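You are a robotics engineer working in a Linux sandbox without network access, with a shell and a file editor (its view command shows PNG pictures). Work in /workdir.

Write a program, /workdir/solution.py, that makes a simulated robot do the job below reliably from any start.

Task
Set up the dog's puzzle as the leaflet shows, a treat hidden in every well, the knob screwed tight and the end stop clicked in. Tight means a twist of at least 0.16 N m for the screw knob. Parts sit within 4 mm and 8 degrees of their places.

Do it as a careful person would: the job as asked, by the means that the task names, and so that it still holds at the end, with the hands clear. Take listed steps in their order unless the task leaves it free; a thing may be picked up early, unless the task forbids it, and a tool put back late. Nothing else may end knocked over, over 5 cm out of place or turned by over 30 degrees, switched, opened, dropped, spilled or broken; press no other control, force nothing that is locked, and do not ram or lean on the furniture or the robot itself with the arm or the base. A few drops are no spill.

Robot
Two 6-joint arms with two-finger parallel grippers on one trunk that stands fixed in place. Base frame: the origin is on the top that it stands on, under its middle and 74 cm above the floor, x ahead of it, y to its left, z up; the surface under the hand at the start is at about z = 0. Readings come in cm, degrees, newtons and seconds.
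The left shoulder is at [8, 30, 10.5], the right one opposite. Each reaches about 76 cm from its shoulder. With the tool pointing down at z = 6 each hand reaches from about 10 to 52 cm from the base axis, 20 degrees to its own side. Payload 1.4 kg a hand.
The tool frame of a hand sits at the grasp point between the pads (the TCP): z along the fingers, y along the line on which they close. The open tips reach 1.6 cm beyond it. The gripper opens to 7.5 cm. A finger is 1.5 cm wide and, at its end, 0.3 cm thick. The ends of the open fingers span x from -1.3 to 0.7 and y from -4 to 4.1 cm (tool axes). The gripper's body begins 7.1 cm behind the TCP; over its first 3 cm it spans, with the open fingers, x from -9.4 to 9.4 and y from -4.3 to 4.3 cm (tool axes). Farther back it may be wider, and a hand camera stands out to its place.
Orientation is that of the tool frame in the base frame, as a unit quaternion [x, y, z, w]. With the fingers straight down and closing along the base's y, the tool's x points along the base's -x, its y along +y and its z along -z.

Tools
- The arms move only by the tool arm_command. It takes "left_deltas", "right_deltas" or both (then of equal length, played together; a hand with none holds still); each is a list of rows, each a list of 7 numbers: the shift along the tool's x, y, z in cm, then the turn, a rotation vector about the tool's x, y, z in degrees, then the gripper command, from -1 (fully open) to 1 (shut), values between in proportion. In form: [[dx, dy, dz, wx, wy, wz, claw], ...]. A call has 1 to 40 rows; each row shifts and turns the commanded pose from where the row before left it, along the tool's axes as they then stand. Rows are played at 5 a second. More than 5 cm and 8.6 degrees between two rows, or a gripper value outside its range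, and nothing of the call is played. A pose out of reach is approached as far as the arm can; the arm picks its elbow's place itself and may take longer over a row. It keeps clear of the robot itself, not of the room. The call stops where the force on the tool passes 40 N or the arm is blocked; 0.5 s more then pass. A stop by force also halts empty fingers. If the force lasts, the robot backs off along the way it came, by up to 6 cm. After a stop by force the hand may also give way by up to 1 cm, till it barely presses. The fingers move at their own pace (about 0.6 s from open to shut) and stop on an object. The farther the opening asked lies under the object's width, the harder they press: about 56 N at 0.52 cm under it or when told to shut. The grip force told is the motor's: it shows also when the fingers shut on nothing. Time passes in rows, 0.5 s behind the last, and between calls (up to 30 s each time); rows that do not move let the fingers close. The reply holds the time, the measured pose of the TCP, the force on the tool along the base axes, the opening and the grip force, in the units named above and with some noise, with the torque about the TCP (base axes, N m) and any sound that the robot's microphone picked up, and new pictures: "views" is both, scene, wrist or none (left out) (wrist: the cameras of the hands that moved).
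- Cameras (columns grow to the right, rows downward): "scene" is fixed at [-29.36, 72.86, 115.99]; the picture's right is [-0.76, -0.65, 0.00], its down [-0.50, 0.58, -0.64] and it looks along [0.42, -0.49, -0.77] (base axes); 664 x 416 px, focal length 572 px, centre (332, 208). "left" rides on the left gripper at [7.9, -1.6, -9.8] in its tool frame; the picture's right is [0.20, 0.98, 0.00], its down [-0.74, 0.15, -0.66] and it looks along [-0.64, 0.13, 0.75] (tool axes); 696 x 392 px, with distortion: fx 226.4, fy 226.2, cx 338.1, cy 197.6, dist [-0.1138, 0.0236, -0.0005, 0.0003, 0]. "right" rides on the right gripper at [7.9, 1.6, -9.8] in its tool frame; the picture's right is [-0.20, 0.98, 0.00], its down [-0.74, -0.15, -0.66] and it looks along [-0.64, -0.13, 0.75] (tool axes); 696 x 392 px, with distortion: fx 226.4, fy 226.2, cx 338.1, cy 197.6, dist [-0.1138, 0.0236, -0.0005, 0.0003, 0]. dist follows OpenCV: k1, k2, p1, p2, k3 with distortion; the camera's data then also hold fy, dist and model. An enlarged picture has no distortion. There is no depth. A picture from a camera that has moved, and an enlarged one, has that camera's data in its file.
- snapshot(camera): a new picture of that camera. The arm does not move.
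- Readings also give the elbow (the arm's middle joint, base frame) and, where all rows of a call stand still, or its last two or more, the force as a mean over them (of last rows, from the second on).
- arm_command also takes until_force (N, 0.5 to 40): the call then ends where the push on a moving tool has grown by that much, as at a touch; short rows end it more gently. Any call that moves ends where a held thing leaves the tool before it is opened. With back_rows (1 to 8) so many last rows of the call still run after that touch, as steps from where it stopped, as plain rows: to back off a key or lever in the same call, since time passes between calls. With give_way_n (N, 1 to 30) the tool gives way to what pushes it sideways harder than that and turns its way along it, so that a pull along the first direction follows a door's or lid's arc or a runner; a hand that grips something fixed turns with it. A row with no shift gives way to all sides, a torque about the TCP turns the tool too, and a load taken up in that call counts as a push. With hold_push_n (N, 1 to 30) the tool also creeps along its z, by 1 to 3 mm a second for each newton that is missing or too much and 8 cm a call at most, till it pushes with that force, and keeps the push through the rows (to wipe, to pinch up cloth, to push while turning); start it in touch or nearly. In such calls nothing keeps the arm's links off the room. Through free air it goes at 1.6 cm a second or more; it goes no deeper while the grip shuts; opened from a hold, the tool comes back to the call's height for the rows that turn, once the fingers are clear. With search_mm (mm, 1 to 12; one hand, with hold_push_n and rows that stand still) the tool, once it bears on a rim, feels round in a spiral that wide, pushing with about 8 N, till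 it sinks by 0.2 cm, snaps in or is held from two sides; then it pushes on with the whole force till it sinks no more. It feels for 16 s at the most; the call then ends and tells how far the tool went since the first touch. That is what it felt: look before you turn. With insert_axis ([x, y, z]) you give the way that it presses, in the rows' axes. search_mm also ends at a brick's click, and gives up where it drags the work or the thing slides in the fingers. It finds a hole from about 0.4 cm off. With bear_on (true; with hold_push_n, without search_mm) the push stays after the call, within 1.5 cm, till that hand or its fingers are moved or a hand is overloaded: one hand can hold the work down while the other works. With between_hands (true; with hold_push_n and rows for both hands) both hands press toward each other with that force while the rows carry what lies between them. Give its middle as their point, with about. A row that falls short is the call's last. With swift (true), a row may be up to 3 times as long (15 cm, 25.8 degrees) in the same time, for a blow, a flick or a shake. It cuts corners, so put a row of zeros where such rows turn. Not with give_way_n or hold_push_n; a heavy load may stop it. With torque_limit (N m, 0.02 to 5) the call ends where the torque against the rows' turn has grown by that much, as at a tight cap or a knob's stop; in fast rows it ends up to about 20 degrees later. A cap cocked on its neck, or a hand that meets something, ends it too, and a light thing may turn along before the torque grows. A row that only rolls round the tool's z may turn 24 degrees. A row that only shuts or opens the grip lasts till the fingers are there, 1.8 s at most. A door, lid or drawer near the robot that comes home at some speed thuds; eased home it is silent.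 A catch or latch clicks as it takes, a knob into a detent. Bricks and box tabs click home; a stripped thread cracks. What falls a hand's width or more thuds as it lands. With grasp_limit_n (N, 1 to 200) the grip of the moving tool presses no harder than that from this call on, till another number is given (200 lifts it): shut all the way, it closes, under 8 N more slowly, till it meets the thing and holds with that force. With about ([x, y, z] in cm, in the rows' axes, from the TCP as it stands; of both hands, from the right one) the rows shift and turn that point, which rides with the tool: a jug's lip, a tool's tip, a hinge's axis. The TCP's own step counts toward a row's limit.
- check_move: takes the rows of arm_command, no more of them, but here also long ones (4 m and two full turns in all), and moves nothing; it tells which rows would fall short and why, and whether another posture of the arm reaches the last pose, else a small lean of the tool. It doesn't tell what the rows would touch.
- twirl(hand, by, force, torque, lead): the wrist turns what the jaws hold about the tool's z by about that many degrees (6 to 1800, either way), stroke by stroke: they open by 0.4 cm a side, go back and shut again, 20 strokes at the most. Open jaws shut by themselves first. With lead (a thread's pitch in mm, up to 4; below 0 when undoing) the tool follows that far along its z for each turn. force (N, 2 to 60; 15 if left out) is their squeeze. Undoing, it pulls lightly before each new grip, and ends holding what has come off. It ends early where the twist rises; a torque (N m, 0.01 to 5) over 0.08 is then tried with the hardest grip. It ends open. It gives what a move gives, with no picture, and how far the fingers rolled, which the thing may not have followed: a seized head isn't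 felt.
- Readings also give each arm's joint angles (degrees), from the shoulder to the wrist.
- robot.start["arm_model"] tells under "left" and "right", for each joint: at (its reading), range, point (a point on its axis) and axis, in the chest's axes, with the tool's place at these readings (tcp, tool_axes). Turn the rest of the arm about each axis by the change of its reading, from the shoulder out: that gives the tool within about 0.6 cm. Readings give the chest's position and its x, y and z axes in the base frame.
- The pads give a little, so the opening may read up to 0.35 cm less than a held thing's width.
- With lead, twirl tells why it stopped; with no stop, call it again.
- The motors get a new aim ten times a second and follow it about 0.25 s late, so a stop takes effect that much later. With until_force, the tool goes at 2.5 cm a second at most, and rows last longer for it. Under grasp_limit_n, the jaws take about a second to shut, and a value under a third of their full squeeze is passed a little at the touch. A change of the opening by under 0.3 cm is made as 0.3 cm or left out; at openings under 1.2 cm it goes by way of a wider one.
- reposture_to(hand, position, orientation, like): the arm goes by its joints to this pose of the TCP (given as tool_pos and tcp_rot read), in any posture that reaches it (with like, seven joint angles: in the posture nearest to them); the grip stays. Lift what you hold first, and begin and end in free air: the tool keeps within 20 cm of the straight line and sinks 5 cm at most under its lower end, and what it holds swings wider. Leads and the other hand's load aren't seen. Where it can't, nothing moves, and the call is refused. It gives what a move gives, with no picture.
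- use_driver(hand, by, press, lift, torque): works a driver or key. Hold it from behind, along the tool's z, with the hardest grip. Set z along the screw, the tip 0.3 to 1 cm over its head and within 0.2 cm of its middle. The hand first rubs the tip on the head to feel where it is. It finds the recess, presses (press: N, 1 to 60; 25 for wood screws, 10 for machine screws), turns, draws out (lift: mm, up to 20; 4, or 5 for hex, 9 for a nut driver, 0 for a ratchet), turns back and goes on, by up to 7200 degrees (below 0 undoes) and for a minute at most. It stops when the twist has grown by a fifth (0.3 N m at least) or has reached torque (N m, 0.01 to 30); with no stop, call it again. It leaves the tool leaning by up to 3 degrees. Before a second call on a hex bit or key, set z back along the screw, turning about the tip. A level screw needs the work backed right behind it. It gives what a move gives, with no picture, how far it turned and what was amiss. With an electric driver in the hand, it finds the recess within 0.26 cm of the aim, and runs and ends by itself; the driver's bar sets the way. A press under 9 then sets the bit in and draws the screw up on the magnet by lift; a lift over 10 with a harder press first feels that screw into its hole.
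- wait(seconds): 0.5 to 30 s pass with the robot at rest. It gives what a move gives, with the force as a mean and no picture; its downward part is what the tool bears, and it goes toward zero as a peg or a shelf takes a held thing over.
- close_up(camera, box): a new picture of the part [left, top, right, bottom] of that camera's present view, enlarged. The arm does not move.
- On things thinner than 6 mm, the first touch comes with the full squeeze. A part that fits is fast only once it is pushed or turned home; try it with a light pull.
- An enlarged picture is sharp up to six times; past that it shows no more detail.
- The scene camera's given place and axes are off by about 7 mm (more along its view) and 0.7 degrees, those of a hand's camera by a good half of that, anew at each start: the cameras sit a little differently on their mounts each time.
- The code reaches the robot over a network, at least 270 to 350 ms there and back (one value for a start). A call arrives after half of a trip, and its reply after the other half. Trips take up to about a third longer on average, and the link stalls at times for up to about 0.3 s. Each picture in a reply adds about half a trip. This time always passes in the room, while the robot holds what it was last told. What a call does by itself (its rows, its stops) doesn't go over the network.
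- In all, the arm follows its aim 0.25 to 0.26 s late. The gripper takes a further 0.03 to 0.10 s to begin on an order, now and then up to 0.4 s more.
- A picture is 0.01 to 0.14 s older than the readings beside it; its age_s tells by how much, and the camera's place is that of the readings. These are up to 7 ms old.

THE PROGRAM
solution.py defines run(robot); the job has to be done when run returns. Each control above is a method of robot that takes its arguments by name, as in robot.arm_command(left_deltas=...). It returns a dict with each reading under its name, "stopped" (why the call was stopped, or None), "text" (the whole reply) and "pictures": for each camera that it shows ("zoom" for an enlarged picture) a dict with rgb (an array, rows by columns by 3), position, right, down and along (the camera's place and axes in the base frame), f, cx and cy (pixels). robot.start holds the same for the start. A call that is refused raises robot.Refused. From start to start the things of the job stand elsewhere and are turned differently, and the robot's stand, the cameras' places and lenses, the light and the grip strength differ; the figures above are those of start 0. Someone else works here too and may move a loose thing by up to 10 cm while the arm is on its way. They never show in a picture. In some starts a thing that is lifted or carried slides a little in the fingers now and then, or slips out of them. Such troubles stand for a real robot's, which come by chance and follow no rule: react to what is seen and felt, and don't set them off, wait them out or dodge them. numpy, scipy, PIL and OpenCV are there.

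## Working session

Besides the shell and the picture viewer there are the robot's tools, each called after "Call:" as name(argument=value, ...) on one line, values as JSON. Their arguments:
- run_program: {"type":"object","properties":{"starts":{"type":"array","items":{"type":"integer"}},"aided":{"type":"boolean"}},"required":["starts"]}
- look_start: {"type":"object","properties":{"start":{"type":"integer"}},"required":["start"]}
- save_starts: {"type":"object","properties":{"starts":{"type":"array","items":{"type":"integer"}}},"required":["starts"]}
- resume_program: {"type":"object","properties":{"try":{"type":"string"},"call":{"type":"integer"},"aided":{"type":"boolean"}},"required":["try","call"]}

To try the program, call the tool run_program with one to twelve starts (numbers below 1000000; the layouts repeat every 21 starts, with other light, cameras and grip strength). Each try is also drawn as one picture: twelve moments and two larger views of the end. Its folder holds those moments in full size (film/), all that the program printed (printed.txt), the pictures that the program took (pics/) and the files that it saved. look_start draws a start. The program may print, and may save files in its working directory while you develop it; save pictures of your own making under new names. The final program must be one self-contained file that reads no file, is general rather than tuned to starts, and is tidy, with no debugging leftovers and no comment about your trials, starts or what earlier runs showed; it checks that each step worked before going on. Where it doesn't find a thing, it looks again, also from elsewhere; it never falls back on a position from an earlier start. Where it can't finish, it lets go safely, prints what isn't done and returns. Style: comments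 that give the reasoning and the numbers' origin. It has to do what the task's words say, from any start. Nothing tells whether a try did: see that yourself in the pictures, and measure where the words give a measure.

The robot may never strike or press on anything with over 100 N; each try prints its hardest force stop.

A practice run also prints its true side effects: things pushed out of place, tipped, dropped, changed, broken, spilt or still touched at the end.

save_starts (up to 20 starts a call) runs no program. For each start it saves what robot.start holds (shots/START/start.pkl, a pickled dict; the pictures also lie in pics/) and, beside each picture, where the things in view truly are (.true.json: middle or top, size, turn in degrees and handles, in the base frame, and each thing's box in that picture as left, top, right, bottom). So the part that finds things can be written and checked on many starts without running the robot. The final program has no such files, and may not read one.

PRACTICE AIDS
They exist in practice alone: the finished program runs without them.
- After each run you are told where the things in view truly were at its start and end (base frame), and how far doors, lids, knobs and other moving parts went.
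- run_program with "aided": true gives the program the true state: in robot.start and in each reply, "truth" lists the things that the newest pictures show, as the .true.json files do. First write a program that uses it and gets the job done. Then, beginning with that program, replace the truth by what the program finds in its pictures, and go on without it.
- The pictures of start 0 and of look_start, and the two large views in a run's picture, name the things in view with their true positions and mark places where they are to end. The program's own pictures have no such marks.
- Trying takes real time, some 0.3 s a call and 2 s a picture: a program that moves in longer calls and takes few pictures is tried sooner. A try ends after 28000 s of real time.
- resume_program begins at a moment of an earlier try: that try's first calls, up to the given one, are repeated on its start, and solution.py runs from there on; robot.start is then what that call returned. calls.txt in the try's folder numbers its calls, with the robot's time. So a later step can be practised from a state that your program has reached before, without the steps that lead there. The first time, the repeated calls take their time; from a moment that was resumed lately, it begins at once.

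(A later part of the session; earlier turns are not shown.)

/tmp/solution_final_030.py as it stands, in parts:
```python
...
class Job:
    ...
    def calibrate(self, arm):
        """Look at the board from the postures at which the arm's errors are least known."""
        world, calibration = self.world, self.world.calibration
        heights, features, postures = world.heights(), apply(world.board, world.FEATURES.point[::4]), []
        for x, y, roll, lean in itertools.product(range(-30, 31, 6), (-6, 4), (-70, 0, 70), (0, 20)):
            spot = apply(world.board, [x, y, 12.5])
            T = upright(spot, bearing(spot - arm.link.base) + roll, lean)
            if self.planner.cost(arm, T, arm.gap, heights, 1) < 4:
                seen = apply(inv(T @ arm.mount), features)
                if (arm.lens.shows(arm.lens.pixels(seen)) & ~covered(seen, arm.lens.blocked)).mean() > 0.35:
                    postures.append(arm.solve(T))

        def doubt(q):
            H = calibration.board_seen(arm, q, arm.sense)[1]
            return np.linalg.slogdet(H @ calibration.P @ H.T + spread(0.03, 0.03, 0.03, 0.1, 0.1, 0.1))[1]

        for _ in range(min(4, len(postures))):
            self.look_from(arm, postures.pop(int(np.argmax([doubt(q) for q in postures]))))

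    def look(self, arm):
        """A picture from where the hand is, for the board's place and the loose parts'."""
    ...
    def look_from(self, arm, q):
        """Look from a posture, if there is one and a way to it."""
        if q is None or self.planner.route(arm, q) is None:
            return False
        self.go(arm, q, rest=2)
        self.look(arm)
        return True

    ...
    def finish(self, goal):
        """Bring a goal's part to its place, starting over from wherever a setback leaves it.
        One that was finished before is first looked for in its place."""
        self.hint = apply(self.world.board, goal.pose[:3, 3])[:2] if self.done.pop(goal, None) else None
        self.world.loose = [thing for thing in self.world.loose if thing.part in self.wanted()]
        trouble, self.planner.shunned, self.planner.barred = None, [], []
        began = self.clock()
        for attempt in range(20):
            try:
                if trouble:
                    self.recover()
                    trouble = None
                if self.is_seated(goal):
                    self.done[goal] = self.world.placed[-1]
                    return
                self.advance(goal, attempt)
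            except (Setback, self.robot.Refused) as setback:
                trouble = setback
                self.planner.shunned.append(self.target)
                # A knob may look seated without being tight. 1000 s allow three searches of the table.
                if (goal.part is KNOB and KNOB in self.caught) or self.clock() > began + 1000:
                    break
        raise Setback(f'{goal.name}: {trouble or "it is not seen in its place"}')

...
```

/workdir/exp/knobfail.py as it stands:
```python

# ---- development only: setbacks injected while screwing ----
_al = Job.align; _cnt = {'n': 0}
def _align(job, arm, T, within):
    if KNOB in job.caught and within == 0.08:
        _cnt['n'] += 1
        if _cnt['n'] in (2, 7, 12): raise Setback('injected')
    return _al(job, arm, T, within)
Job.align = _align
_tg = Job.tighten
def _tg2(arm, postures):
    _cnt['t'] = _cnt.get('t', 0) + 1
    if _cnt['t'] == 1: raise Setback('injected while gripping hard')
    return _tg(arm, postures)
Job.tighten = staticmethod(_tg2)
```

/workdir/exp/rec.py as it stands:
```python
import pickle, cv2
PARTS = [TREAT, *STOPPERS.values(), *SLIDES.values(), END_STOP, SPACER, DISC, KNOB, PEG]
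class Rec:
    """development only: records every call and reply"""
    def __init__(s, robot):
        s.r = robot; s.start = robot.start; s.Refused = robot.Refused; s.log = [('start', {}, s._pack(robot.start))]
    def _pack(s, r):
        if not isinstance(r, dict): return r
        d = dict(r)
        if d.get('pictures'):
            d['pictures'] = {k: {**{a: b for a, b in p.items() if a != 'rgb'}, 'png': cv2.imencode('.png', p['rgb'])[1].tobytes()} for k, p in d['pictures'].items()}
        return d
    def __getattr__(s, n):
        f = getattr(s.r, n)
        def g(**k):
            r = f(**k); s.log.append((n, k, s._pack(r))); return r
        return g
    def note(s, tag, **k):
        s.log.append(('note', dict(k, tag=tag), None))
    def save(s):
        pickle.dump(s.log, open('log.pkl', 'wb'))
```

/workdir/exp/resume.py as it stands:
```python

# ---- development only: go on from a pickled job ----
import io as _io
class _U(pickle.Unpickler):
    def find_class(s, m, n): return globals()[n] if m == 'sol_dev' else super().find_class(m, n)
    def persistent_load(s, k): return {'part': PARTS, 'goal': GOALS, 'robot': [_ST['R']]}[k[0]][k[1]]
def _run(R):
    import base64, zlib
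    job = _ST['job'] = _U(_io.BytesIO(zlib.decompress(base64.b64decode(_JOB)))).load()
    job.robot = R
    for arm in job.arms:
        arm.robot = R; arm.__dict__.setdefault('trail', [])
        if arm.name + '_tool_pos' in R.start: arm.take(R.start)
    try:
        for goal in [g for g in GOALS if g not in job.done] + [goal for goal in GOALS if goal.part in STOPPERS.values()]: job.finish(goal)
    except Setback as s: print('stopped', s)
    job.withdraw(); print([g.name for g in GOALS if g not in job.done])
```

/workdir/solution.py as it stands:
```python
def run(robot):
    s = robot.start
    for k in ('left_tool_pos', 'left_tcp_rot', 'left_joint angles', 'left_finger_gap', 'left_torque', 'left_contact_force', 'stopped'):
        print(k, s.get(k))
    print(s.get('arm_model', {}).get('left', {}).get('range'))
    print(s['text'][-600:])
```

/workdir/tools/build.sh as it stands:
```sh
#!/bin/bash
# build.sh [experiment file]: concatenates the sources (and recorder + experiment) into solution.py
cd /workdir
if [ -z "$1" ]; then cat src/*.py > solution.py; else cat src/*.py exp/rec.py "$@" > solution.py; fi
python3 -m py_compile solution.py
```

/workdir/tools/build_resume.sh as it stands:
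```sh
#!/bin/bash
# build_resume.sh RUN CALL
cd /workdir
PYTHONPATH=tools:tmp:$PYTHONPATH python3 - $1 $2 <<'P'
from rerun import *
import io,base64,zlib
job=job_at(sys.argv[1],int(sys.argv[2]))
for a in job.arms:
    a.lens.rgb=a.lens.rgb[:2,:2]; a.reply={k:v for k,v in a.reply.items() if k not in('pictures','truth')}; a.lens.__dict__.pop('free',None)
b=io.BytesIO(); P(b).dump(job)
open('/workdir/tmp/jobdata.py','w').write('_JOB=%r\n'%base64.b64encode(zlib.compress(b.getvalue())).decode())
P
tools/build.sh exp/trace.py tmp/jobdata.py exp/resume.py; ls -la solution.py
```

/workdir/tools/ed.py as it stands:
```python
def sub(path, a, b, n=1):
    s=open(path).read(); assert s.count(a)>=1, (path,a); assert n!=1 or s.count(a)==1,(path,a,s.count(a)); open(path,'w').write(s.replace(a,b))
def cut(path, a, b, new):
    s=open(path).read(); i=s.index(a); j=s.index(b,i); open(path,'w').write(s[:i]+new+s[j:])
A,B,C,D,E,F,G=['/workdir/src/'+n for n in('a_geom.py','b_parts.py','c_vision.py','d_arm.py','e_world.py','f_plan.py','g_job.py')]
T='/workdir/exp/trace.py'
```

```bash
cd /workdir && tools/build_resume.sh 030_start21 429 && cat exp/knobfail.py >> solution.py && python -m py_compile solution.py
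```

```text
ended Stop() 430
-rw-r--r-- 1 agent agent 927173 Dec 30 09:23 solution.py
```

Call:
resume_program(try="030_start21", call=429)

```text
start 21: the program ran to its end; ended at 1393 s after 169 calls; force stops 0; side effects: none; picture: runs/033_start21/film.png
truly, at the start (base frame, cm): dog puzzle board middle [29.1, 3.5, 3.9], turned -89.0 degrees; bone shaped treat middle [30.9, -21.6, 1.1], turned -15.0 degrees; bone shaped treat middle [29.8, -26.4, 1.1], turned -9.0 degrees; bone shaped treat middle [28.7, -31.1, 1.1], turned -17.0 degrees; bone shaped treat middle [27.6, -35.9, 1.1], turned -21.0 degrees; bone shaped treat middle [36.2, -22.8, 1.1], turned -5.0 degrees; bone shaped treat middle [35.1, -27.6, 1.1], turned -12.0 degrees; bone shaped treat middle [33.9, -32.4, 1.1], turned -11.0 degrees; bone shaped treat middle [32.8, -37.1, 1.1], turned -12.0 degrees; red stopper middle [4.3, -10.3, 2.0], turned 16.0 degrees; green stopper middle [42.9, -47.4, 2.0], turned -100.0 degrees; yellow stopper middle [45.5, -32.0, 2.0], turned -9.0 degrees; blue slide middle [54.2, 30.8, 1.6], turned 80.0 degrees; orange slide middle [46.7, 46.1, 1.6], turned 177.0 degrees; spacer ring middle [46.4, -4.9, 2.3], turned -92.0 degrees; puzzle disc middle [22.9, 34.9, 1.4], turned 143.0 degrees
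truly, at the end (base frame, cm): dog puzzle board middle [29.1, 3.5, 3.9], turned -90.0 degrees; red stopper middle [34.4, 0.5, 4.7], turned 78.0 degrees; green stopper middle [34.4, -5.9, 4.7], turned 36.0 degrees; yellow stopper middle [34.5, -12.1, 4.7], turned -8.0 degrees; blue slide middle [24.4, -0.5, 4.9], turned -90.0 degrees; orange slide middle [24.5, -5.9, 4.9], turned 90.0 degrees; puzzle disc middle [29.0, 13.3, 5.2], turned -90.0 degrees; locking peg middle [31.8, 8.6, 4.5], turned 82.0 degrees; screw knob middle [29.1, 13.3, 7.7], turned -108.0 degrees; end stop middle [24.6, -10.8, 4.2], turned 32.0 degrees; biscuit tray middle [31.9, -29.4, 0.5], turned -103.0 degrees
[]
```

```bash
cd /workdir && sed -n '/RIM screw/,/GOAL locking/p' runs/033_start21/dbg.txt | cut -c1-140 | grep -v "grip (4.05\|align"
```

```text
[14 1004]     RIM screw knob 7.9 missed 0 IN [0.   0.02]
[19 1020]     grip (0, 15) gap 3.15 force 14.3
[22 1038] SETBACK injected
[22 1038]   recover left 4.05 screw knob
[22 1038]     release at [-9.69 -0.2   7.35] [ 3. -3.  2.]
[24 1041]     grip (4.95,) gap 4.95 force 0.0
[27 1048]     update 136/136 surprise 0.7 [ 0.03  0.    0.    0.02 -0.01 -0.04]
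[30 1054]     grip (0, 15) gap 3.13 force 13.8
[38 1072]     grip (0, 15) gap 3.13 force 14.3
[43 1091]     grip (0, 15) gap 3.15 force 14.7
[48 1110]     grip (0, 15) gap 3.15 force 15.6
[51 1128] SETBACK injected
[51 1128]   recover left 4.03 screw knob
[51 1128]     release at [-9.83 -0.15  6.76] [ 4. -2.  1.]
[53 1131]     grip (4.930000000000001,) gap 4.92 force 0.1
[56 1139]     update 120/121 surprise 2.4 [ 0.05  0.02 -0.01 -0.02 -0.03 -0.04]
[59 1144]     grip (0, 15) gap 3.13 force 14.4
[65 1159]     grip (0, 15) gap 3.13 force 15.3
[70 1178]     grip (0, 15) gap 3.15 force 8.1
[78 1204]     grip (0, 15) gap 3.13 force 14.0
[81 1220] SETBACK injected
[81 1220]   recover left 4.03 screw knob
[81 1220]     release at [-9.65  0.2   6.89] [ 3. -1.  1.]
[83 1223]     grip (4.930000000000001,) gap 4.92 force 0.2
[86 1226]     update 90/90 surprise 2.8 [-0.01  0.07 -0.01  0.04  0.01  0.05]
[88 1230]     grip (0, 15) gap 3.13 force 15.8
[93 1247]     grip (0, 15) gap 3.13 force 14.7
[98 1268]     grip (0, 15) gap 3.13 force 14.7
[105 1289]     grip (0, 15) gap 3.13 force 8.6
[106 1297]     SAID {'stopped': 'stopped in row 21 (left hand): the torque grew by the amount asked; the commanded pose is now the measured 
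[106 1297]     FOLLOW {'free': False, 'torque_limit': 0.12} tool [-9.98 -0.03  8.91] [-2.  3. -1.] stopped in row 21 (left hand): the torque
[110 1306]     grip (0, 45) gap 3.08 force 44.4
[110 1306] SETBACK injected while gripping hard
[110 1306]   recover left 3.08 screw knob
[110 1306]     release at [-9.78  0.05  6.94] [ 3. -2.  2.]
[112 1308]     grip (3.98,) gap 3.98 force 0.1
[115 1313]     update 153/153 surprise 0.8 [ 0.02  0.    0.   -0.01 -0.01 -0.06]
[119 1320]     grip (0, 15) gap 3.1 force 13.8
[120 1321]     SAID {'stopped': 'stopped in row 3 (left hand): the torque grew by the amount asked; the commanded pose is now the measured o
[120 1321]     FOLLOW {'free': False, 'torque_limit': 0.12} tool [-9.84  0.05  8.86] [ 4. -2.  2.] stopped in row 3 (left hand): the torque 
[127 1331]     grip (0, 45) gap 3.06 force 43.2
[137 1345]     tighten True twist 0.39 lag 2.4 gap 3.06
[137 1345]     release at [-9.79  0.07  6.96] [-4.  2.  0.]
[139 1348]     grip (3.96,) gap 3.98 force 0.0
[141 1349]     update 115/116 surprise 1.6 [ 0.01  0.03  0.01  0.03  0.04 -0.05]
[142 1349]     see_board None
[142 1349]     measure #5 screw knob 126/133 step [-0.01  0.    0.01  0.11 -0.02 -0.34] z 6.63 vs truth None
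[142 1349]     blend [-0.01  0.    0.01  0.07 -0.02 -0.33] surprise 0.0
[142 1349]     SEAT screw knob True [0.01 0.   0.01 0.07 0.02 0.33]
[142 1349] GOAL locking peg
```

```bash
cd /workdir && PYTHONPATH=tools:$PYTHONPATH python - <<'P'
from ed import *
sub(G,"""        for _ in range(min(4, len(postures))):
            self.look_from(arm, postures.pop(int(np.argmax([doubt(q) for q in postures]))))
""","""        for _ in range(min(4, len(postures))):
            with suppress(Setback):   # the looks during the job make up for a missing one
                self.look_from(arm, postures.pop(int(np.argmax([doubt(q) for q in postures]))))
""")
sub(G,"""                trouble = setback
""","""                trouble = setback
                print(f'Setback with the {goal.name}: {setback}.')
""")
P
tools/build.sh && awk 'length>120' solution.py | wc -l && python -m pyflakes solution.py 2>&1 | head; cp solution.py /tmp/solution_final_034.py; rm -rf /tmp/src_run034; cp -r src /tmp/src_run034; diff /tmp/solution_final_030.py solution.py
```

```text
0
python3.13: No module named pyflakes
1873,1875c1873,1876
<         self.done = {}     # each finished goal's thing
<         self.hint = None   # where the part at hand was last known to be
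<         self.caught = []   # parts that the board holds, so that they must not be lifted
---
>         self.done = {}        # each finished goal's thing
>         self.hint = None      # where the part at hand was last known to be
>         self.caught = set()   # parts that the board holds, so that they must not be lifted
>         self.tight = False    # the knob may look seated without being so
1994c1995,1996
<             self.look_from(arm, postures.pop(int(np.argmax([doubt(q) for q in postures]))))
---
>             with suppress(Setback):   # the looks during the job make up for a missing one
>                 self.look_from(arm, postures.pop(int(np.argmax([doubt(q) for q in postures]))))
2254c2256
<                 self.caught.append(END_STOP)
---
>                 self.caught.add(END_STOP)
2282,2286c2284,2288
<         def last_flat(way):
<             turn = 0
<             while abs(turn) < 216 and self.planner.cost(arm, tool(turn + way, 0), 4, heights, 2, 1.5) < np.inf:
<                 turn += way
<             return turn
---
>         def last_flat(way, beyond=0):
>             for turn in range(0, 6 * way, way):
>                 if self.planner.cost(arm, tool(turn + way + beyond, 0), 4, heights, 2, 1.5) == np.inf:
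>                     return turn
>             return 6 * way
2293c2295,2296
<         back, end = last_flat(36), last_flat(-36)
---
>         # The knob trails each stroke a little, so the next one may begin up to 2 degrees beyond `back`.
>         back, end = last_flat(36, beyond=3), last_flat(-36)
2296c2299
<         self.caught.append(KNOB)
---
>         self.caught.add(KNOB)
2301c2304,2305
<                 if self.tighten(arm, arc(turn, max(turn - 30, end), 1.3, foot - 0.08)):
---
>                 self.tight = self.tighten(arm, arc(turn, max(turn - 30, end), 1.3, foot - 0.08))
>                 if self.tight:
2320a2325,2338
>     def grip_again(self, arm, goal):
>         """Take hold of the knob where a setback has left it, at a height that suits anywhere along its
>         thread. Returns its pose."""
>         arm.held, arm.claw = Thing(KNOB, inv(grasp_pose(KNOB, 0, 0))), arm.claw_for(KNOB.width + SLACK)
>         seat = goal.pose @ self.planner.best_turn(arm, goal)[0]
>         self.go(arm, arm.solve(self.tool_for(arm, self.world.board @ seat, POST_TIP + KNOB.height), 1), rest=2)
>         self.look(arm)
>         self.align(arm, self.tool_for(arm, self.world.board @ seat, SHOULDER + 0.4), 0.08)
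>         arm.grip(0, KNOB.squeeze)
>         if arm.gap < 1:
>             self.caught.remove(KNOB)
>             raise Setback('it has come off its post')
>         return self.world.board @ seat
> 
2337c2355
<             self.caught.append(part)
---
>             self.caught.add(part)
2387c2405
<         if self.hint is None or norm(self.hint - spot) > 6:
---
>         if self.hint is None or norm(self.hint - spot) > 6 or (goal.part is KNOB and not self.tight):
2398c2416,2418
<         if arm.held and arm.gap > 1 and arm.held.part not in self.caught:
---
>         if arm.held and arm.gap > 1 and arm.held.part in self.caught:
>             self.release(arm)
>         elif arm.held and arm.gap > 1:
2416a2437,2440
>         elif goal.part is KNOB and not self.tight:
>             arm = self.planner.active
>             self.screw(arm, self.grip_again(arm, goal))
>             self.release(arm)
2437a2462
>                 print(f'Setback with the {goal.name}: {setback}.')
2439,2440c2464
<                 # A knob may look seated without being tight. 1000 s allow three searches of the table.
<                 if (goal.part is KNOB and KNOB in self.caught) or self.clock() > began + 1000:
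---
>                 if self.clock() > began + 1000:   # enough for three searches of the table
```

Call:
run_program(starts=[20,41,62,43,48,54], aided=false)

```text
start 20: the program ran to its end; ended at 1418 s after 607 calls; force stops 0; side effects: none; picture: runs/034_start20/film.png
truly, at the start (base frame, cm): dog puzzle board middle [30.2, 18.6, 3.9], turned -90.0 degrees; bone shaped treat middle [22.0, -11.8, 1.1], turned 20.0 degrees; bone shaped treat middle [23.8, -16.3, 1.1], turned 26.0 degrees; bone shaped treat middle [25.6, -20.9, 1.1], turned 18.0 degrees; bone shaped treat middle [27.4, -25.4, 1.1], turned 14.0 degrees; bone shaped treat middle [27.0, -9.8, 1.1], turned 30.0 degrees; bone shaped treat middle [28.8, -14.3, 1.1], turned 23.0 degrees; bone shaped treat middle [30.6, -18.9, 1.1], turned 24.0 degrees; bone shaped treat middle [32.4, -23.4, 1.1], turned 23.0 degrees; red stopper middle [42.3, -24.5, 2.0], turned 84.0 degrees; green stopper middle [11.9, -4.1, 2.0], turned 91.0 degrees; yellow stopper middle [54.5, -13.3, 2.0], turned 52.0 degrees; blue slide middle [57.5, 45.8, 1.6], turned 170.0 degrees; orange slide middle [45.8, 56.3, 1.6], turned -168.0 degrees; spacer ring middle [44.6, 9.3, 2.3], turned -90.0 degrees; puzzle disc middle [15.6, 53.1, 1.4], turned -117.0 degrees
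truly, at the end (base frame, cm): dog puzzle board middle [30.2, 18.6, 3.9], turned -90.0 degrees; red stopper middle [35.5, 15.6, 4.7], turned 122.0 degrees; green stopper middle [35.4, 9.3, 4.7], turned 147.0 degrees; yellow stopper middle [35.6, 3.1, 4.7], turned 94.0 degrees; blue slide middle [25.6, 14.6, 4.9], turned 90.0 degrees; orange slide middle [25.6, 9.2, 4.9], turned 90.0 degrees; puzzle disc middle [30.2, 28.5, 5.2], turned -91.0 degrees; locking peg middle [32.9, 23.7, 4.5], turned -115.0 degrees; screw knob middle [30.2, 28.4, 7.7], turned -36.0 degrees; end stop middle [25.6, 4.3, 4.2], turned -120.0 degrees; top frame middle [0.8, -94.0, 0.6], turned -90.0 degrees; birdfeeder roof middle [18.5, -96.5, 3.3], turned -90.0 degrees
The puzzle is set up.

start 41: the program ran to its end; ended at 1342 s after 573 calls; force stops 0; side effects: none; picture: runs/034_start41/film.png
truly, at the start (base frame, cm): dog puzzle board middle [30.2, 18.6, 3.9], turned -90.0 degrees; bone shaped treat middle [22.0, -11.8, 1.1], turned 20.0 degrees; bone shaped treat middle [23.8, -16.3, 1.1], turned 26.0 degrees; bone shaped treat middle [25.6, -20.9, 1.1], turned 18.0 degrees; bone shaped treat middle [27.4, -25.4, 1.1], turned 14.0 degrees; bone shaped treat middle [27.0, -9.8, 1.1], turned 30.0 degrees; bone shaped treat middle [28.8, -14.3, 1.1], turned 23.0 degrees; bone shaped treat middle [30.6, -18.9, 1.1], turned 24.0 degrees; bone shaped treat middle [32.4, -23.4, 1.1], turned 23.0 degrees; red stopper middle [42.3, -24.5, 2.0], turned 84.0 degrees; green stopper middle [11.9, -4.1, 2.0], turned 91.0 degrees; yellow stopper middle [54.5, -13.3, 2.0], turned 52.0 degrees; blue slide middle [57.5, 45.8, 1.6], turned 170.0 degrees; orange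 slide middle [45.8, 56.3, 1.6], turned -168.0 degrees; spacer ring middle [44.6, 9.3, 2.3], turned -90.0 degrees; puzzle disc middle [15.6, 53.1, 1.4], turned -117.0 degrees
truly, at the end (base frame, cm): dog puzzle board middle [30.2, 18.6, 3.9], turned -90.0 degrees; red stopper middle [35.5, 15.7, 4.7], turned 122.0 degrees; green stopper middle [35.6, 9.4, 4.7], turned 146.0 degrees; yellow stopper middle [35.5, 3.1, 4.7], turned 97.0 degrees; blue slide middle [25.6, 14.6, 4.9], turned 90.0 degrees; orange slide middle [25.6, 9.2, 4.9], turned 90.0 degrees; puzzle disc middle [30.1, 28.5, 5.2], turned -89.0 degrees; locking peg middle [33.0, 23.7, 4.5], turned -122.0 degrees; screw knob middle [30.2, 28.4, 7.7], turned -35.0 degrees; end stop middle [25.6, 4.3, 4.2], turned -119.0 degrees; top frame middle [0.8, -94.0, 0.6], turned -90.0 degrees; birdfeeder roof middle [18.5, -96.5, 3.3], turned -90.0 degrees
The puzzle is set up.

start 62: the program ran to its end; ended at 1348 s after 577 calls; force stops 0; side effects: none; picture: runs/034_start62/film.png
truly, at the start (base frame, cm): dog puzzle board middle [30.2, 18.6, 3.9], turned -90.0 degrees; bone shaped treat middle [22.0, -11.8, 1.1], turned 20.0 degrees; bone shaped treat middle [23.8, -16.3, 1.1], turned 26.0 degrees; bone shaped treat middle [25.6, -20.9, 1.1], turned 18.0 degrees; bone shaped treat middle [27.4, -25.4, 1.1], turned 14.0 degrees; bone shaped treat middle [27.0, -9.8, 1.1], turned 30.0 degrees; bone shaped treat middle [28.8, -14.3, 1.1], turned 23.0 degrees; bone shaped treat middle [30.6, -18.9, 1.1], turned 24.0 degrees; bone shaped treat middle [32.4, -23.4, 1.1], turned 23.0 degrees; red stopper middle [42.3, -24.5, 2.0], turned 84.0 degrees; yellow stopper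 middle [54.5, -13.3, 2.0], turned 52.0 degrees; orange slide middle [45.8, 56.3, 1.6], turned -168.0 degrees; spacer ring middle [44.6, 9.3, 2.3], turned -90.0 degrees; puzzle disc middle [15.6, 53.1, 1.4], turned -117.0 degrees; locking peg middle [42.3, 41.7, 2.3], turned -62.0 degrees; screw knob middle [43.3, -13.1, 1.0], turned 174.0 degrees
truly, at the end (base frame, cm): dog puzzle board middle [30.2, 18.6, 3.9], turned -90.0 degrees; red stopper middle [35.4, 15.7, 4.7], turned 122.0 degrees; green stopper middle [35.4, 9.5, 4.7], turned 146.0 degrees; yellow stopper middle [35.5, 3.1, 4.7], turned 97.0 degrees; blue slide middle [25.6, 14.6, 4.9], turned 90.0 degrees; orange slide middle [25.6, 9.2, 4.9], turned 90.0 degrees; puzzle disc middle [30.1, 28.5, 5.2], turned -88.0 degrees; locking peg middle [33.0, 23.7, 4.5], turned -122.0 degrees; screw knob middle [30.2, 28.4, 7.7], turned -36.0 degrees; end stop middle [25.6, 4.3, 4.2], turned -121.0 degrees; top frame middle [0.8, -94.0, 0.6], turned -90.0 degrees; birdfeeder roof middle [18.5, -96.5, 3.3], turned -90.0 degrees
Setback with the treat in well 2: it isn't where it was.
The puzzle is set up.

start 43: the program ran to its end; ended at 624 s after 254 calls; force stops 0; side effects: none; picture: runs/034_start43/film.png
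truly, at the start (base frame, cm): dog puzzle board middle [23.2, 19.7, 3.9], turned -92.0 degrees; bone shaped treat middle [15.7, -6.0, 1.1], turned -2.0 degrees; bone shaped treat middle [15.7, -10.9, 1.1], turned 3.0 degrees; bone shaped treat middle [15.6, -15.8, 1.1], turned -5.0 degrees; bone shaped treat middle [15.6, -20.7, 1.1], turned -8.0 degrees; bone shaped treat middle [21.1, -6.0, 1.1], turned 8.0 degrees; bone shaped treat middle [21.1, -10.9, 1.1], turned 1.0 degrees; bone shaped treat middle [21.0, -15.8, 1.1], turned 2.0 degrees; bone shaped treat middle [21.0, -20.7, 1.1], turned 1.0 degrees; red stopper middle [33.1, -16.7, 2.0], turned 157.0 degrees; green stopper middle [2.9, 13.7, 2.0], turned 126.0 degrees; yellow stopper middle [28.3, -34.0, 2.0], turned -153.0 degrees; blue slide middle [28.2, 51.1, 1.6], turned -164.0 degrees; orange slide middle [37.6, 44.8, 1.6], turned -14.0 degrees; spacer ring middle [39.8, 24.7, 2.3], turned -100.0 degrees; puzzle disc middle [13.3, 55.5, 1.4], turned -160.0 degrees
truly, at the end (base frame, cm): dog puzzle board middle [23.2, 19.7, 3.9], turned -92.0 degrees; bone shaped treat middle [21.1, 33.4, 1.9], turned 87.0 degrees; bone shaped treat middle [20.8, 25.7, 1.9], turned -92.0 degrees; bone shaped treat middle [15.6, -15.8, 1.1], turned -5.0 degrees; bone shaped treat middle [15.6, -20.7, 1.1], turned -8.0 degrees; bone shaped treat middle [28.4, 29.5, 1.9], turned -92.0 degrees; bone shaped treat middle [18.5, 16.0, 1.9], turned -94.0 degrees; bone shaped treat middle [28.7, 16.6, 1.9], turned 88.0 degrees; red stopper middle [33.1, -16.7, 2.0], turned 157.0 degrees; green stopper middle [2.9, 13.7, 2.0], turned 126.0 degrees; yellow stopper middle [28.3, -34.0, 2.0], turned -153.0 degrees;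 blue slide middle [28.2, 51.1, 1.6], turned -164.0 degrees; orange slide middle [37.6, 44.8, 1.6], turned -14.0 degrees; spacer ring middle [39.8, 24.7, 2.3], turned -100.0 degrees; puzzle disc middle [13.3, 55.5, 1.4], turned -160.0 degrees; locking peg middle [37.5, 13.6, 2.3], turned -57.0 degrees
Setback with the treat in well 7: no hand can take it to its place.
Setback with the treat in well 7: no hand can take it to its place.
Setback with the treat in well 7: no hand can take it to its place.
Setback with the treat in well 7: no hand can take it to its place.
Setback with the treat in well 7: no hand can take it to its place.
Setback with the treat in well 7: no hand can take it to its place.
Setback with the treat in well 7: no hand can take it to its place.
Setback with the treat in well 7: no hand can take it to its place.
Setback with the treat in well 7: no hand can take it to its place.
Setback with the treat in well 7: no hand can take it to its place.
Setback with the treat in well 7: no hand can take it to its place.
Setback with the treat in well 7: no hand can take it to its place.
Setback with the treat in well 7: no hand can take it to its place.
Setback with the treat in well 7: no hand can take it to its place.
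Setback with the treat in well 7: no hand can take it to its place.
Setback with the treat in well 7: no hand can take it to its place.
Setback with the treat in well 7: no hand can take it to its place.
Setback with the treat in well 7: no hand can take it to its place.
Setback with the treat in well 7: no hand can take it to its place.
Setback with the treat in well 7: no hand can take it to its place.
Stopped: treat in well 7: no hand can take it to its place.
Not done: treat in well 7, treat in well 8, red stopper, green stopper, yellow stopper, blue slide, orange slide, end stop, spacer ring, disc, screw knob, locking peg.

start 48: the program ran to its end; ended at 1317 s after 572 calls; force stops 0; side effects: none; picture: runs/034_start48/film.png
truly, at the start (base frame, cm): dog puzzle board middle [26.1, 14.2, 3.9], turned -91.0 degrees; bone shaped treat middle [22.3, -10.0, 1.1], turned -4.0 degrees; bone shaped treat middle [22.1, -14.9, 1.1], turned 2.0 degrees; bone shaped treat middle [22.0, -19.8, 1.1], turned -6.0 degrees; bone shaped treat middle [21.8, -24.7, 1.1], turned -10.0 degrees; bone shaped treat middle [27.7, -10.2, 1.1], turned 6.0 degrees; bone shaped treat middle [27.5, -15.1, 1.1], turned -1.0 degrees; bone shaped treat middle [27.4, -20.0, 1.1], turned 1.0 degrees; bone shaped treat middle [27.2, -24.9, 1.1], turned -1.0 degrees; red stopper middle [58.0, -17.0, 2.0], turned 22.0 degrees; green stopper middle [43.1, -27.1, 2.0], turned -115.0 degrees; yellow stopper middle [33.1, -36.7, 2.0], turned -147.0 degrees; blue slide middle [44.0, 33.6, 1.6], turned -104.0 degrees; orange slide middle [48.5, 59.7, 1.6], turned -148.0 degrees; spacer ring middle [48.7, 3.2, 2.3], turned -85.0 degrees; puzzle disc middle [15.7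, 53.0, 1.4], turned -99.0 degrees
truly, at the end (base frame, cm): dog puzzle board middle [26.1, 14.3, 3.9], turned -91.0 degrees; red stopper middle [31.2, 11.2, 4.7], turned 68.0 degrees; green stopper middle [31.2, 4.9, 4.7], turned -61.0 degrees; yellow stopper middle [31.0, -1.5, 4.7], turned -52.0 degrees; blue slide middle [21.4, 10.3, 4.9], turned -91.0 degrees; orange slide middle [21.2, 5.0, 4.9], turned 89.0 degrees; puzzle disc middle [26.2, 24.1, 5.2], turned -92.0 degrees; locking peg middle [28.8, 19.3, 4.5], turned -94.0 degrees; screw knob middle [26.2, 24.1, 7.7], turned 71.0 degrees; end stop middle [21.1, 0.1, 4.2], turned 44.0 degrees; top frame middle [0.8, -94.0, 0.6], turned -90.0 degrees; biscuit tray middle [24.7, -17.4, 0.5], turned -92.0 degrees
The puzzle is set up.

start 54: the program ran to its end; ended at 1370 s after 565 calls; force stops 0; side effects: none; picture: runs/034_start54/film.png
truly, at the start (base frame, cm): dog puzzle board middle [28.2, -15.7, 3.9], turned -91.0 degrees; bone shaped treat middle [21.8, -40.6, 1.1], turned -2.0 degrees; bone shaped treat middle [21.8, -45.5, 1.1], turned 4.0 degrees; bone shaped treat middle [21.8, -50.4, 1.1], turned -4.0 degrees; bone shaped treat middle [21.8, -55.3, 1.1], turned -8.0 degrees; bone shaped treat middle [27.2, -40.6, 1.1], turned 8.0 degrees; bone shaped treat middle [27.2, -45.5, 1.1], turned 1.0 degrees; bone shaped treat middle [27.2, -50.4, 1.1], turned 3.0 degrees; bone shaped treat middle [27.2, -55.3, 1.1], turned 1.0 degrees; red stopper middle [11.9, -17.7, 2.0], turned 173.0 degrees; green stopper middle [39.6, -61.4, 2.0], turned 27.0 degrees; yellow stopper middle [6.7, -49.6, 2.0], turned -27.0 degrees; blue slide middle [51.2, 16.1, 1.6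], turned -80.0 degrees; orange slide middle [42.3, 23.0, 1.6], turned 97.0 degrees; spacer ring middle [45.8, -22.9, 2.3], turned -76.0 degrees; puzzle disc middle [24.5, 16.8, 1.4], turned 57.0 degrees
truly, at the end (base frame, cm): dog puzzle board middle [28.2, -15.7, 3.9], turned -91.0 degrees; red stopper middle [33.3, -18.9, 4.7], turned 164.0 degrees; green stopper middle [33.4, -25.1, 4.7], turned 81.0 degrees; yellow stopper middle [33.3, -31.4, 4.7], turned 62.0 degrees; blue slide middle [23.4, -19.6, 4.9], turned 89.0 degrees; orange slide middle [23.4, -25.0, 4.9], turned -91.0 degrees; puzzle disc middle [28.3, -5.9, 5.2], turned -92.0 degrees; locking peg middle [31.0, -10.7, 4.5], turned -54.0 degrees; screw knob middle [28.4, -5.9, 7.7], turned 35.0 degrees; end stop middle [23.3, -29.9, 4.2], turned 149.0 degrees; biscuit tray middle [24.5, -48.0, 0.5], turned -90.0 degrees
The puzzle is set up.
```

View /workdir/runs/034_start43/film.png

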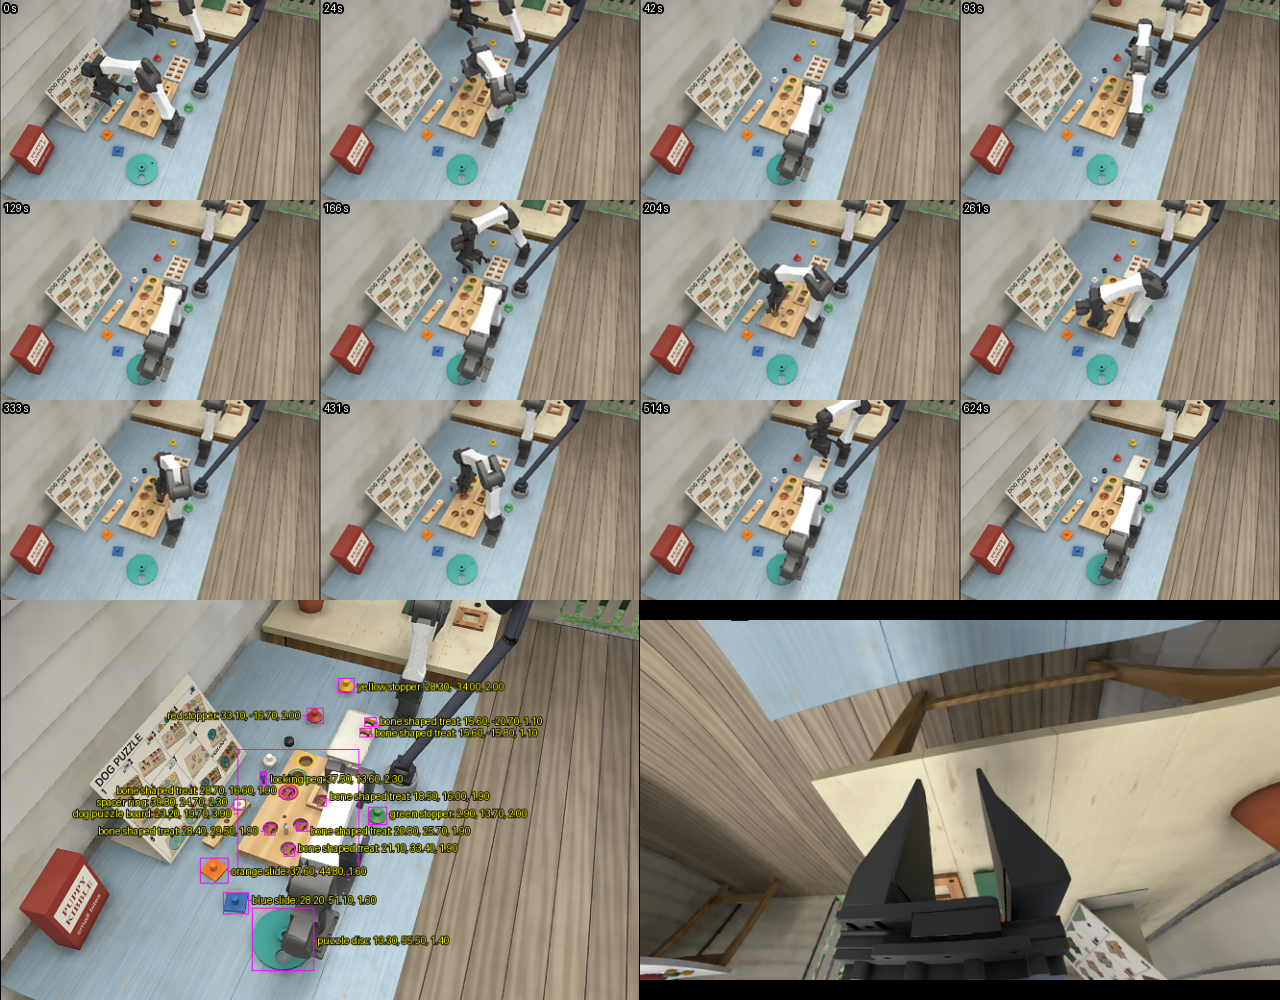

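```bash
cd /workdir && diff solution.py /tmp/solution_final_034.py && echo same; tail -50 runs/034_start43/calls.txt | tr '\n' ';'; ls -d runs/*_start1 runs/*_start22 runs/*_start43; for r in runs/*_start1 runs/*_start22; do [ -f $r/dbg.txt ] && echo $r && grep "plan treat" $r/dbg.txt | awk 'NR%2==0' | cut -c1-130 | tail -8; done | tail -40; ls runs/034_start43/pics | tail -30 | tr '\n' ' '
```

```text
same
205 517.5 s arm_command;206 518.8 s arm_command;207 520.0 s arm_command;208 521.4 s arm_command;209 522.6 s arm_command;210 523.9 s arm_command;211 527.4 s arm_command;212 527.8 s snapshot;213 530.9 s arm_command;214 532.2 s arm_command;215 533.4 s arm_command;216 536.6 s arm_command;217 536.9 s snapshot;218 539.7 s arm_command;219 540.9 s arm_command;220 542.1 s arm_command;221 543.5 s arm_command;222 544.7 s arm_command;223 545.9 s arm_command;224 552.4 s arm_command;225 560.4 s arm_command;226 560.8 s snapshot;227 564.1 s arm_command;228 565.4 s arm_command;229 566.6 s arm_command;230 569.4 s arm_command;231 569.7 s snapshot;232 572.0 s arm_command;233 573.2 s arm_command;234 574.5 s arm_command;235 575.9 s arm_command;236 577.1 s arm_command;237 578.3 s arm_command;238 586.3 s arm_command;239 593.4 s arm_command;240 593.7 s snapshot;241 596.3 s arm_command;242 597.6 s arm_command;243 598.8 s arm_command;244 600.2 s arm_command;245 601.5 s arm_command;246 602.7 s arm_command;247 605.1 s arm_command;248 605.4 s snapshot;249 608.5 s arm_command;250 609.8 s arm_command;251 611.0 s arm_command;252 614.2 s arm_command;253 614.5 s snapshot;254 623.8 s arm_command;runs/011_start1
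runs/012_start1
runs/013_start1
runs/026_start22
runs/034_start43
runs/011_start1
[39 156]   plan treat [ 21.2 -11.    0.4] left cost 2.0 lean 0 None
runs/012_start1
runs/013_start1
[47 185]   plan treat [15.8 -6.   0.4] left cost 1.8 lean 0 None
[68 225]   plan treat [ 21.1 -11.    0.4] left cost 1.7 lean 0 None
[86 259]   plan treat [21.3 -6.   0. ] left cost 3.3 lean 0 None
[107 294]   plan treat [ 15.7 -10.9   0.4] left cost 1.9 lean 0 None
[128 334]   plan treat [ 21.1 -20.8   0.4] right cost 1.6 lean 12 None
[150 377]   plan treat [ 21.1 -15.8   0.4] left cost 2.7 lean 0 None
[173 426]   plan treat [ 15.6 -20.7   0.4] right cost 2.1 lean 12 None
[195 470]   plan treat [ 15.7 -15.6   0.4] right cost 1.1 lean 0 None
runs/026_start22
[39 185]   plan treat [15.9 -6.   0. ] tilt 0 ('left', 'cost 4.2 lean 0') None
[62 232]   plan treat [21.2 -6.1  0.4] tilt 0 ('left', 'cost 2.2 lean -0') None
[85 274]   plan treat [ 15.7 -10.9   0.4] tilt 0 ('left', 'cost 2.0 lean -0') None
[108 318]   plan treat [ 21.1 -11.    0.4] tilt 0 ('left', 'cost 2.2 lean -0') None
[128 366]   plan treat [ 15.6 -15.8   0.4] tilt 0 ('right', 'cost 2.7 lean -0') None
[150 404]   plan treat [ 21.  -20.8   0.4] tilt 0 ('right', 'cost 2.7 lean 22') None
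[170 440]   plan treat [ 21.1 -15.9   0.4] tilt 0 ('right', 'cost 1.0 lean 12') None
[190 477]   plan treat [ 15.5 -20.6   0.4] tilt 0 ('right', 'cost 0.9 lean 0') None
193_left.json 193_left.png 194_zoom.json 194_zoom.png 204_left.json 204_left.png 205_zoom.json 205_zoom.png 214_left.json 214_left.png 224_right.json 224_right.png 232_right.json 232_right.png 241_right.json 241_right.png 249_right.json 249_right.png 254_right.json 254_right.png 264_left.json 264_left.png 269_left.json 269_left.png 279_right.json 279_right.png 288_right.json 288_right.png 293_right.json 293_right.png 
```

```bash
cd /workdir && tools/build.sh exp/trace.py
```

```text
(no output)
```

Call:
run_program(starts=[43], aided=false)

```text
start 43: the program ran to its end; ended at 1366 s after 589 calls; force stops 0; side effects: none; picture: runs/035_start43/film.png
truly, at the start (base frame, cm): dog puzzle board middle [23.2, 19.7, 3.9], turned -92.0 degrees; bone shaped treat middle [15.7, -6.0, 1.1], turned -2.0 degrees; bone shaped treat middle [15.7, -10.9, 1.1], turned 3.0 degrees; bone shaped treat middle [15.6, -15.8, 1.1], turned -5.0 degrees; bone shaped treat middle [15.6, -20.7, 1.1], turned -8.0 degrees; bone shaped treat middle [21.1, -6.0, 1.1], turned 8.0 degrees; bone shaped treat middle [21.1, -10.9, 1.1], turned 1.0 degrees; bone shaped treat middle [21.0, -15.8, 1.1], turned 2.0 degrees; bone shaped treat middle [21.0, -20.7, 1.1], turned 1.0 degrees; red stopper middle [33.1, -16.7, 2.0], turned 157.0 degrees; green stopper middle [2.9, 13.7, 2.0], turned 126.0 degrees; yellow stopper middle [28.3, -34.0, 2.0], turned -153.0 degrees; blue slide middle [28.2, 51.1, 1.6], turned -164.0 degrees; orange slide middle [37.6, 44.8, 1.6], turned -14.0 degrees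; spacer ring middle [39.8, 24.7, 2.3], turned -100.0 degrees; puzzle disc middle [13.3, 55.5, 1.4], turned -160.0 degrees
truly, at the end (base frame, cm): dog puzzle board middle [23.2, 19.7, 3.9], turned -92.0 degrees; red stopper middle [28.3, 16.6, 4.7], turned -160.0 degrees; green stopper middle [28.2, 10.3, 4.7], turned 126.0 degrees; yellow stopper middle [28.0, 4.1, 4.7], turned -83.0 degrees; blue slide middle [18.4, 15.9, 4.9], turned 88.0 degrees; orange slide middle [18.3, 10.5, 4.9], turned -92.0 degrees; puzzle disc middle [23.4, 29.6, 5.2], turned -91.0 degrees; locking peg middle [26.2, 24.7, 4.5], turned -110.0 degrees; screw knob middle [23.5, 29.5, 7.7], turned -37.0 degrees; end stop middle [18.1, 5.6, 4.2], turned -56.0 degrees; top frame middle [-4.2, -89.0, 0.6], turned -90.0 degrees; birdfeeder roof middle [13.5, -91.5, 3.3], turned -90.0 degrees; biscuit tray middle [18.4, -13.4, 0.5], turned -91.0 degrees
The puzzle is set up.
```

```bash
cd /workdir && cat runs/034_start43/pics/193_left.json | head -c 900; echo; cat tools/logio.py; ls runs/034_start43/pics | grep png | tr '\n' ' '; python - <<'P'
import cv2,glob,numpy as np
fs=sorted(glob.glob('runs/034_start43/pics/*.png'))[-14:-2]
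ims=[]
for f in fs:
    im=cv2.resize(cv2.imread(f),(464,261)); cv2.putText(im,f.split('/')[-1],(4,14),0,.5,(0,0,255),1); ims.append(im)
cv2.imwrite('tmp/m43.png',np.vstack([np.hstack(ims[i:i+3]) for i in range(0,12,3)]))
P
```

```text
{"position": [27.38, 24.9, 16.92], "right": [0.9801, 0.1941, -0.0426], "down": [0.1765, -0.7513, 0.636], "along": [0.0914, -0.6308, -0.7706], "f": 226.4, "cx": 338.1, "cy": 197.6, "fy": 226.2, "dist": [-0.1138, 0.0236, -0.0005, 0.0003, 0], "model": "radial", "age_s": 0.03}
import pickle,cv2,numpy as np
def unpack(p):
    p=dict(p)
    if 'png' in p: p['rgb']=cv2.imdecode(np.frombuffer(p.pop('png'),np.uint8),1)
    return p
def load(run):
    return pickle.load(open(f'/workdir/runs/{run}/log.pkl','rb'))
def pics(L,cam):
    return [(i,r,unpack(r['pictures'][cam])) for i,(n,k,r) in enumerate(L) if r and r.get('pictures') and cam in r['pictures']]
def proj(p,P):
    d=np.asarray(P,float)-p['position']; z=d@p['along']; x=d@p['right']/z; y=d@p['down']/z
    if 'dist' in p:
        k1,k2,p1,p2,k3=p['dist']; r=x*x+y*y; g=1+k1*r+k2*r*r+k3*r**3
        x,y=x*g+2*p1*x*y+p2*(r+2*x*x), y*g+p1*(r+2*y*y)+2*p2*x*y
    return np.stack([p['cx']+p['f']*x,p['cy']+p.get('fy',p['f'])*y],-1)
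000_left.png 000_right.png 000_scene.png 001_left.png 002_left.png 004_left.png 005_left.png 007_left.png 008_left.png 010_left.png 011_left.png 015_right.png 016_right.png 018_right.png 019_right.png 021_right.png 022_right.png 024_right.png 025_right.png 031_left.png 034_left.png 037_left.png 040_left.png 045_right.png 048_right.png 051_right.png 054_right.png 058_left.png 059_zoom.png 068_left.png 069_zoom.png 080_left.png 081_zoom.png 084_left.png 085_zoom.png 093_left.png 094_zoom.png 102_left.png 103_zoom.png 106_left.png 107_zoom.png 114_left.png 115_zoom.png 126_left.png 127_zoom.png 130_left.png 131_zoom.png 142_left.png 143_zoom.png 153_left.png 154_zoom.png 158_right.png 159_zoom.png 168_right.png 169_zoom.png 179_right.png 180_zoom.png 184_left.png 185_zoom.png 193_left.png 194_zoom.png 204_left.png 205_zoom.png 214_left.png 224_right.png 232_right.png 241_right.png 249_right.png 254_right.png 264_left.png 269_left.png 279_right.png 288_right.png 293_right.png 
```

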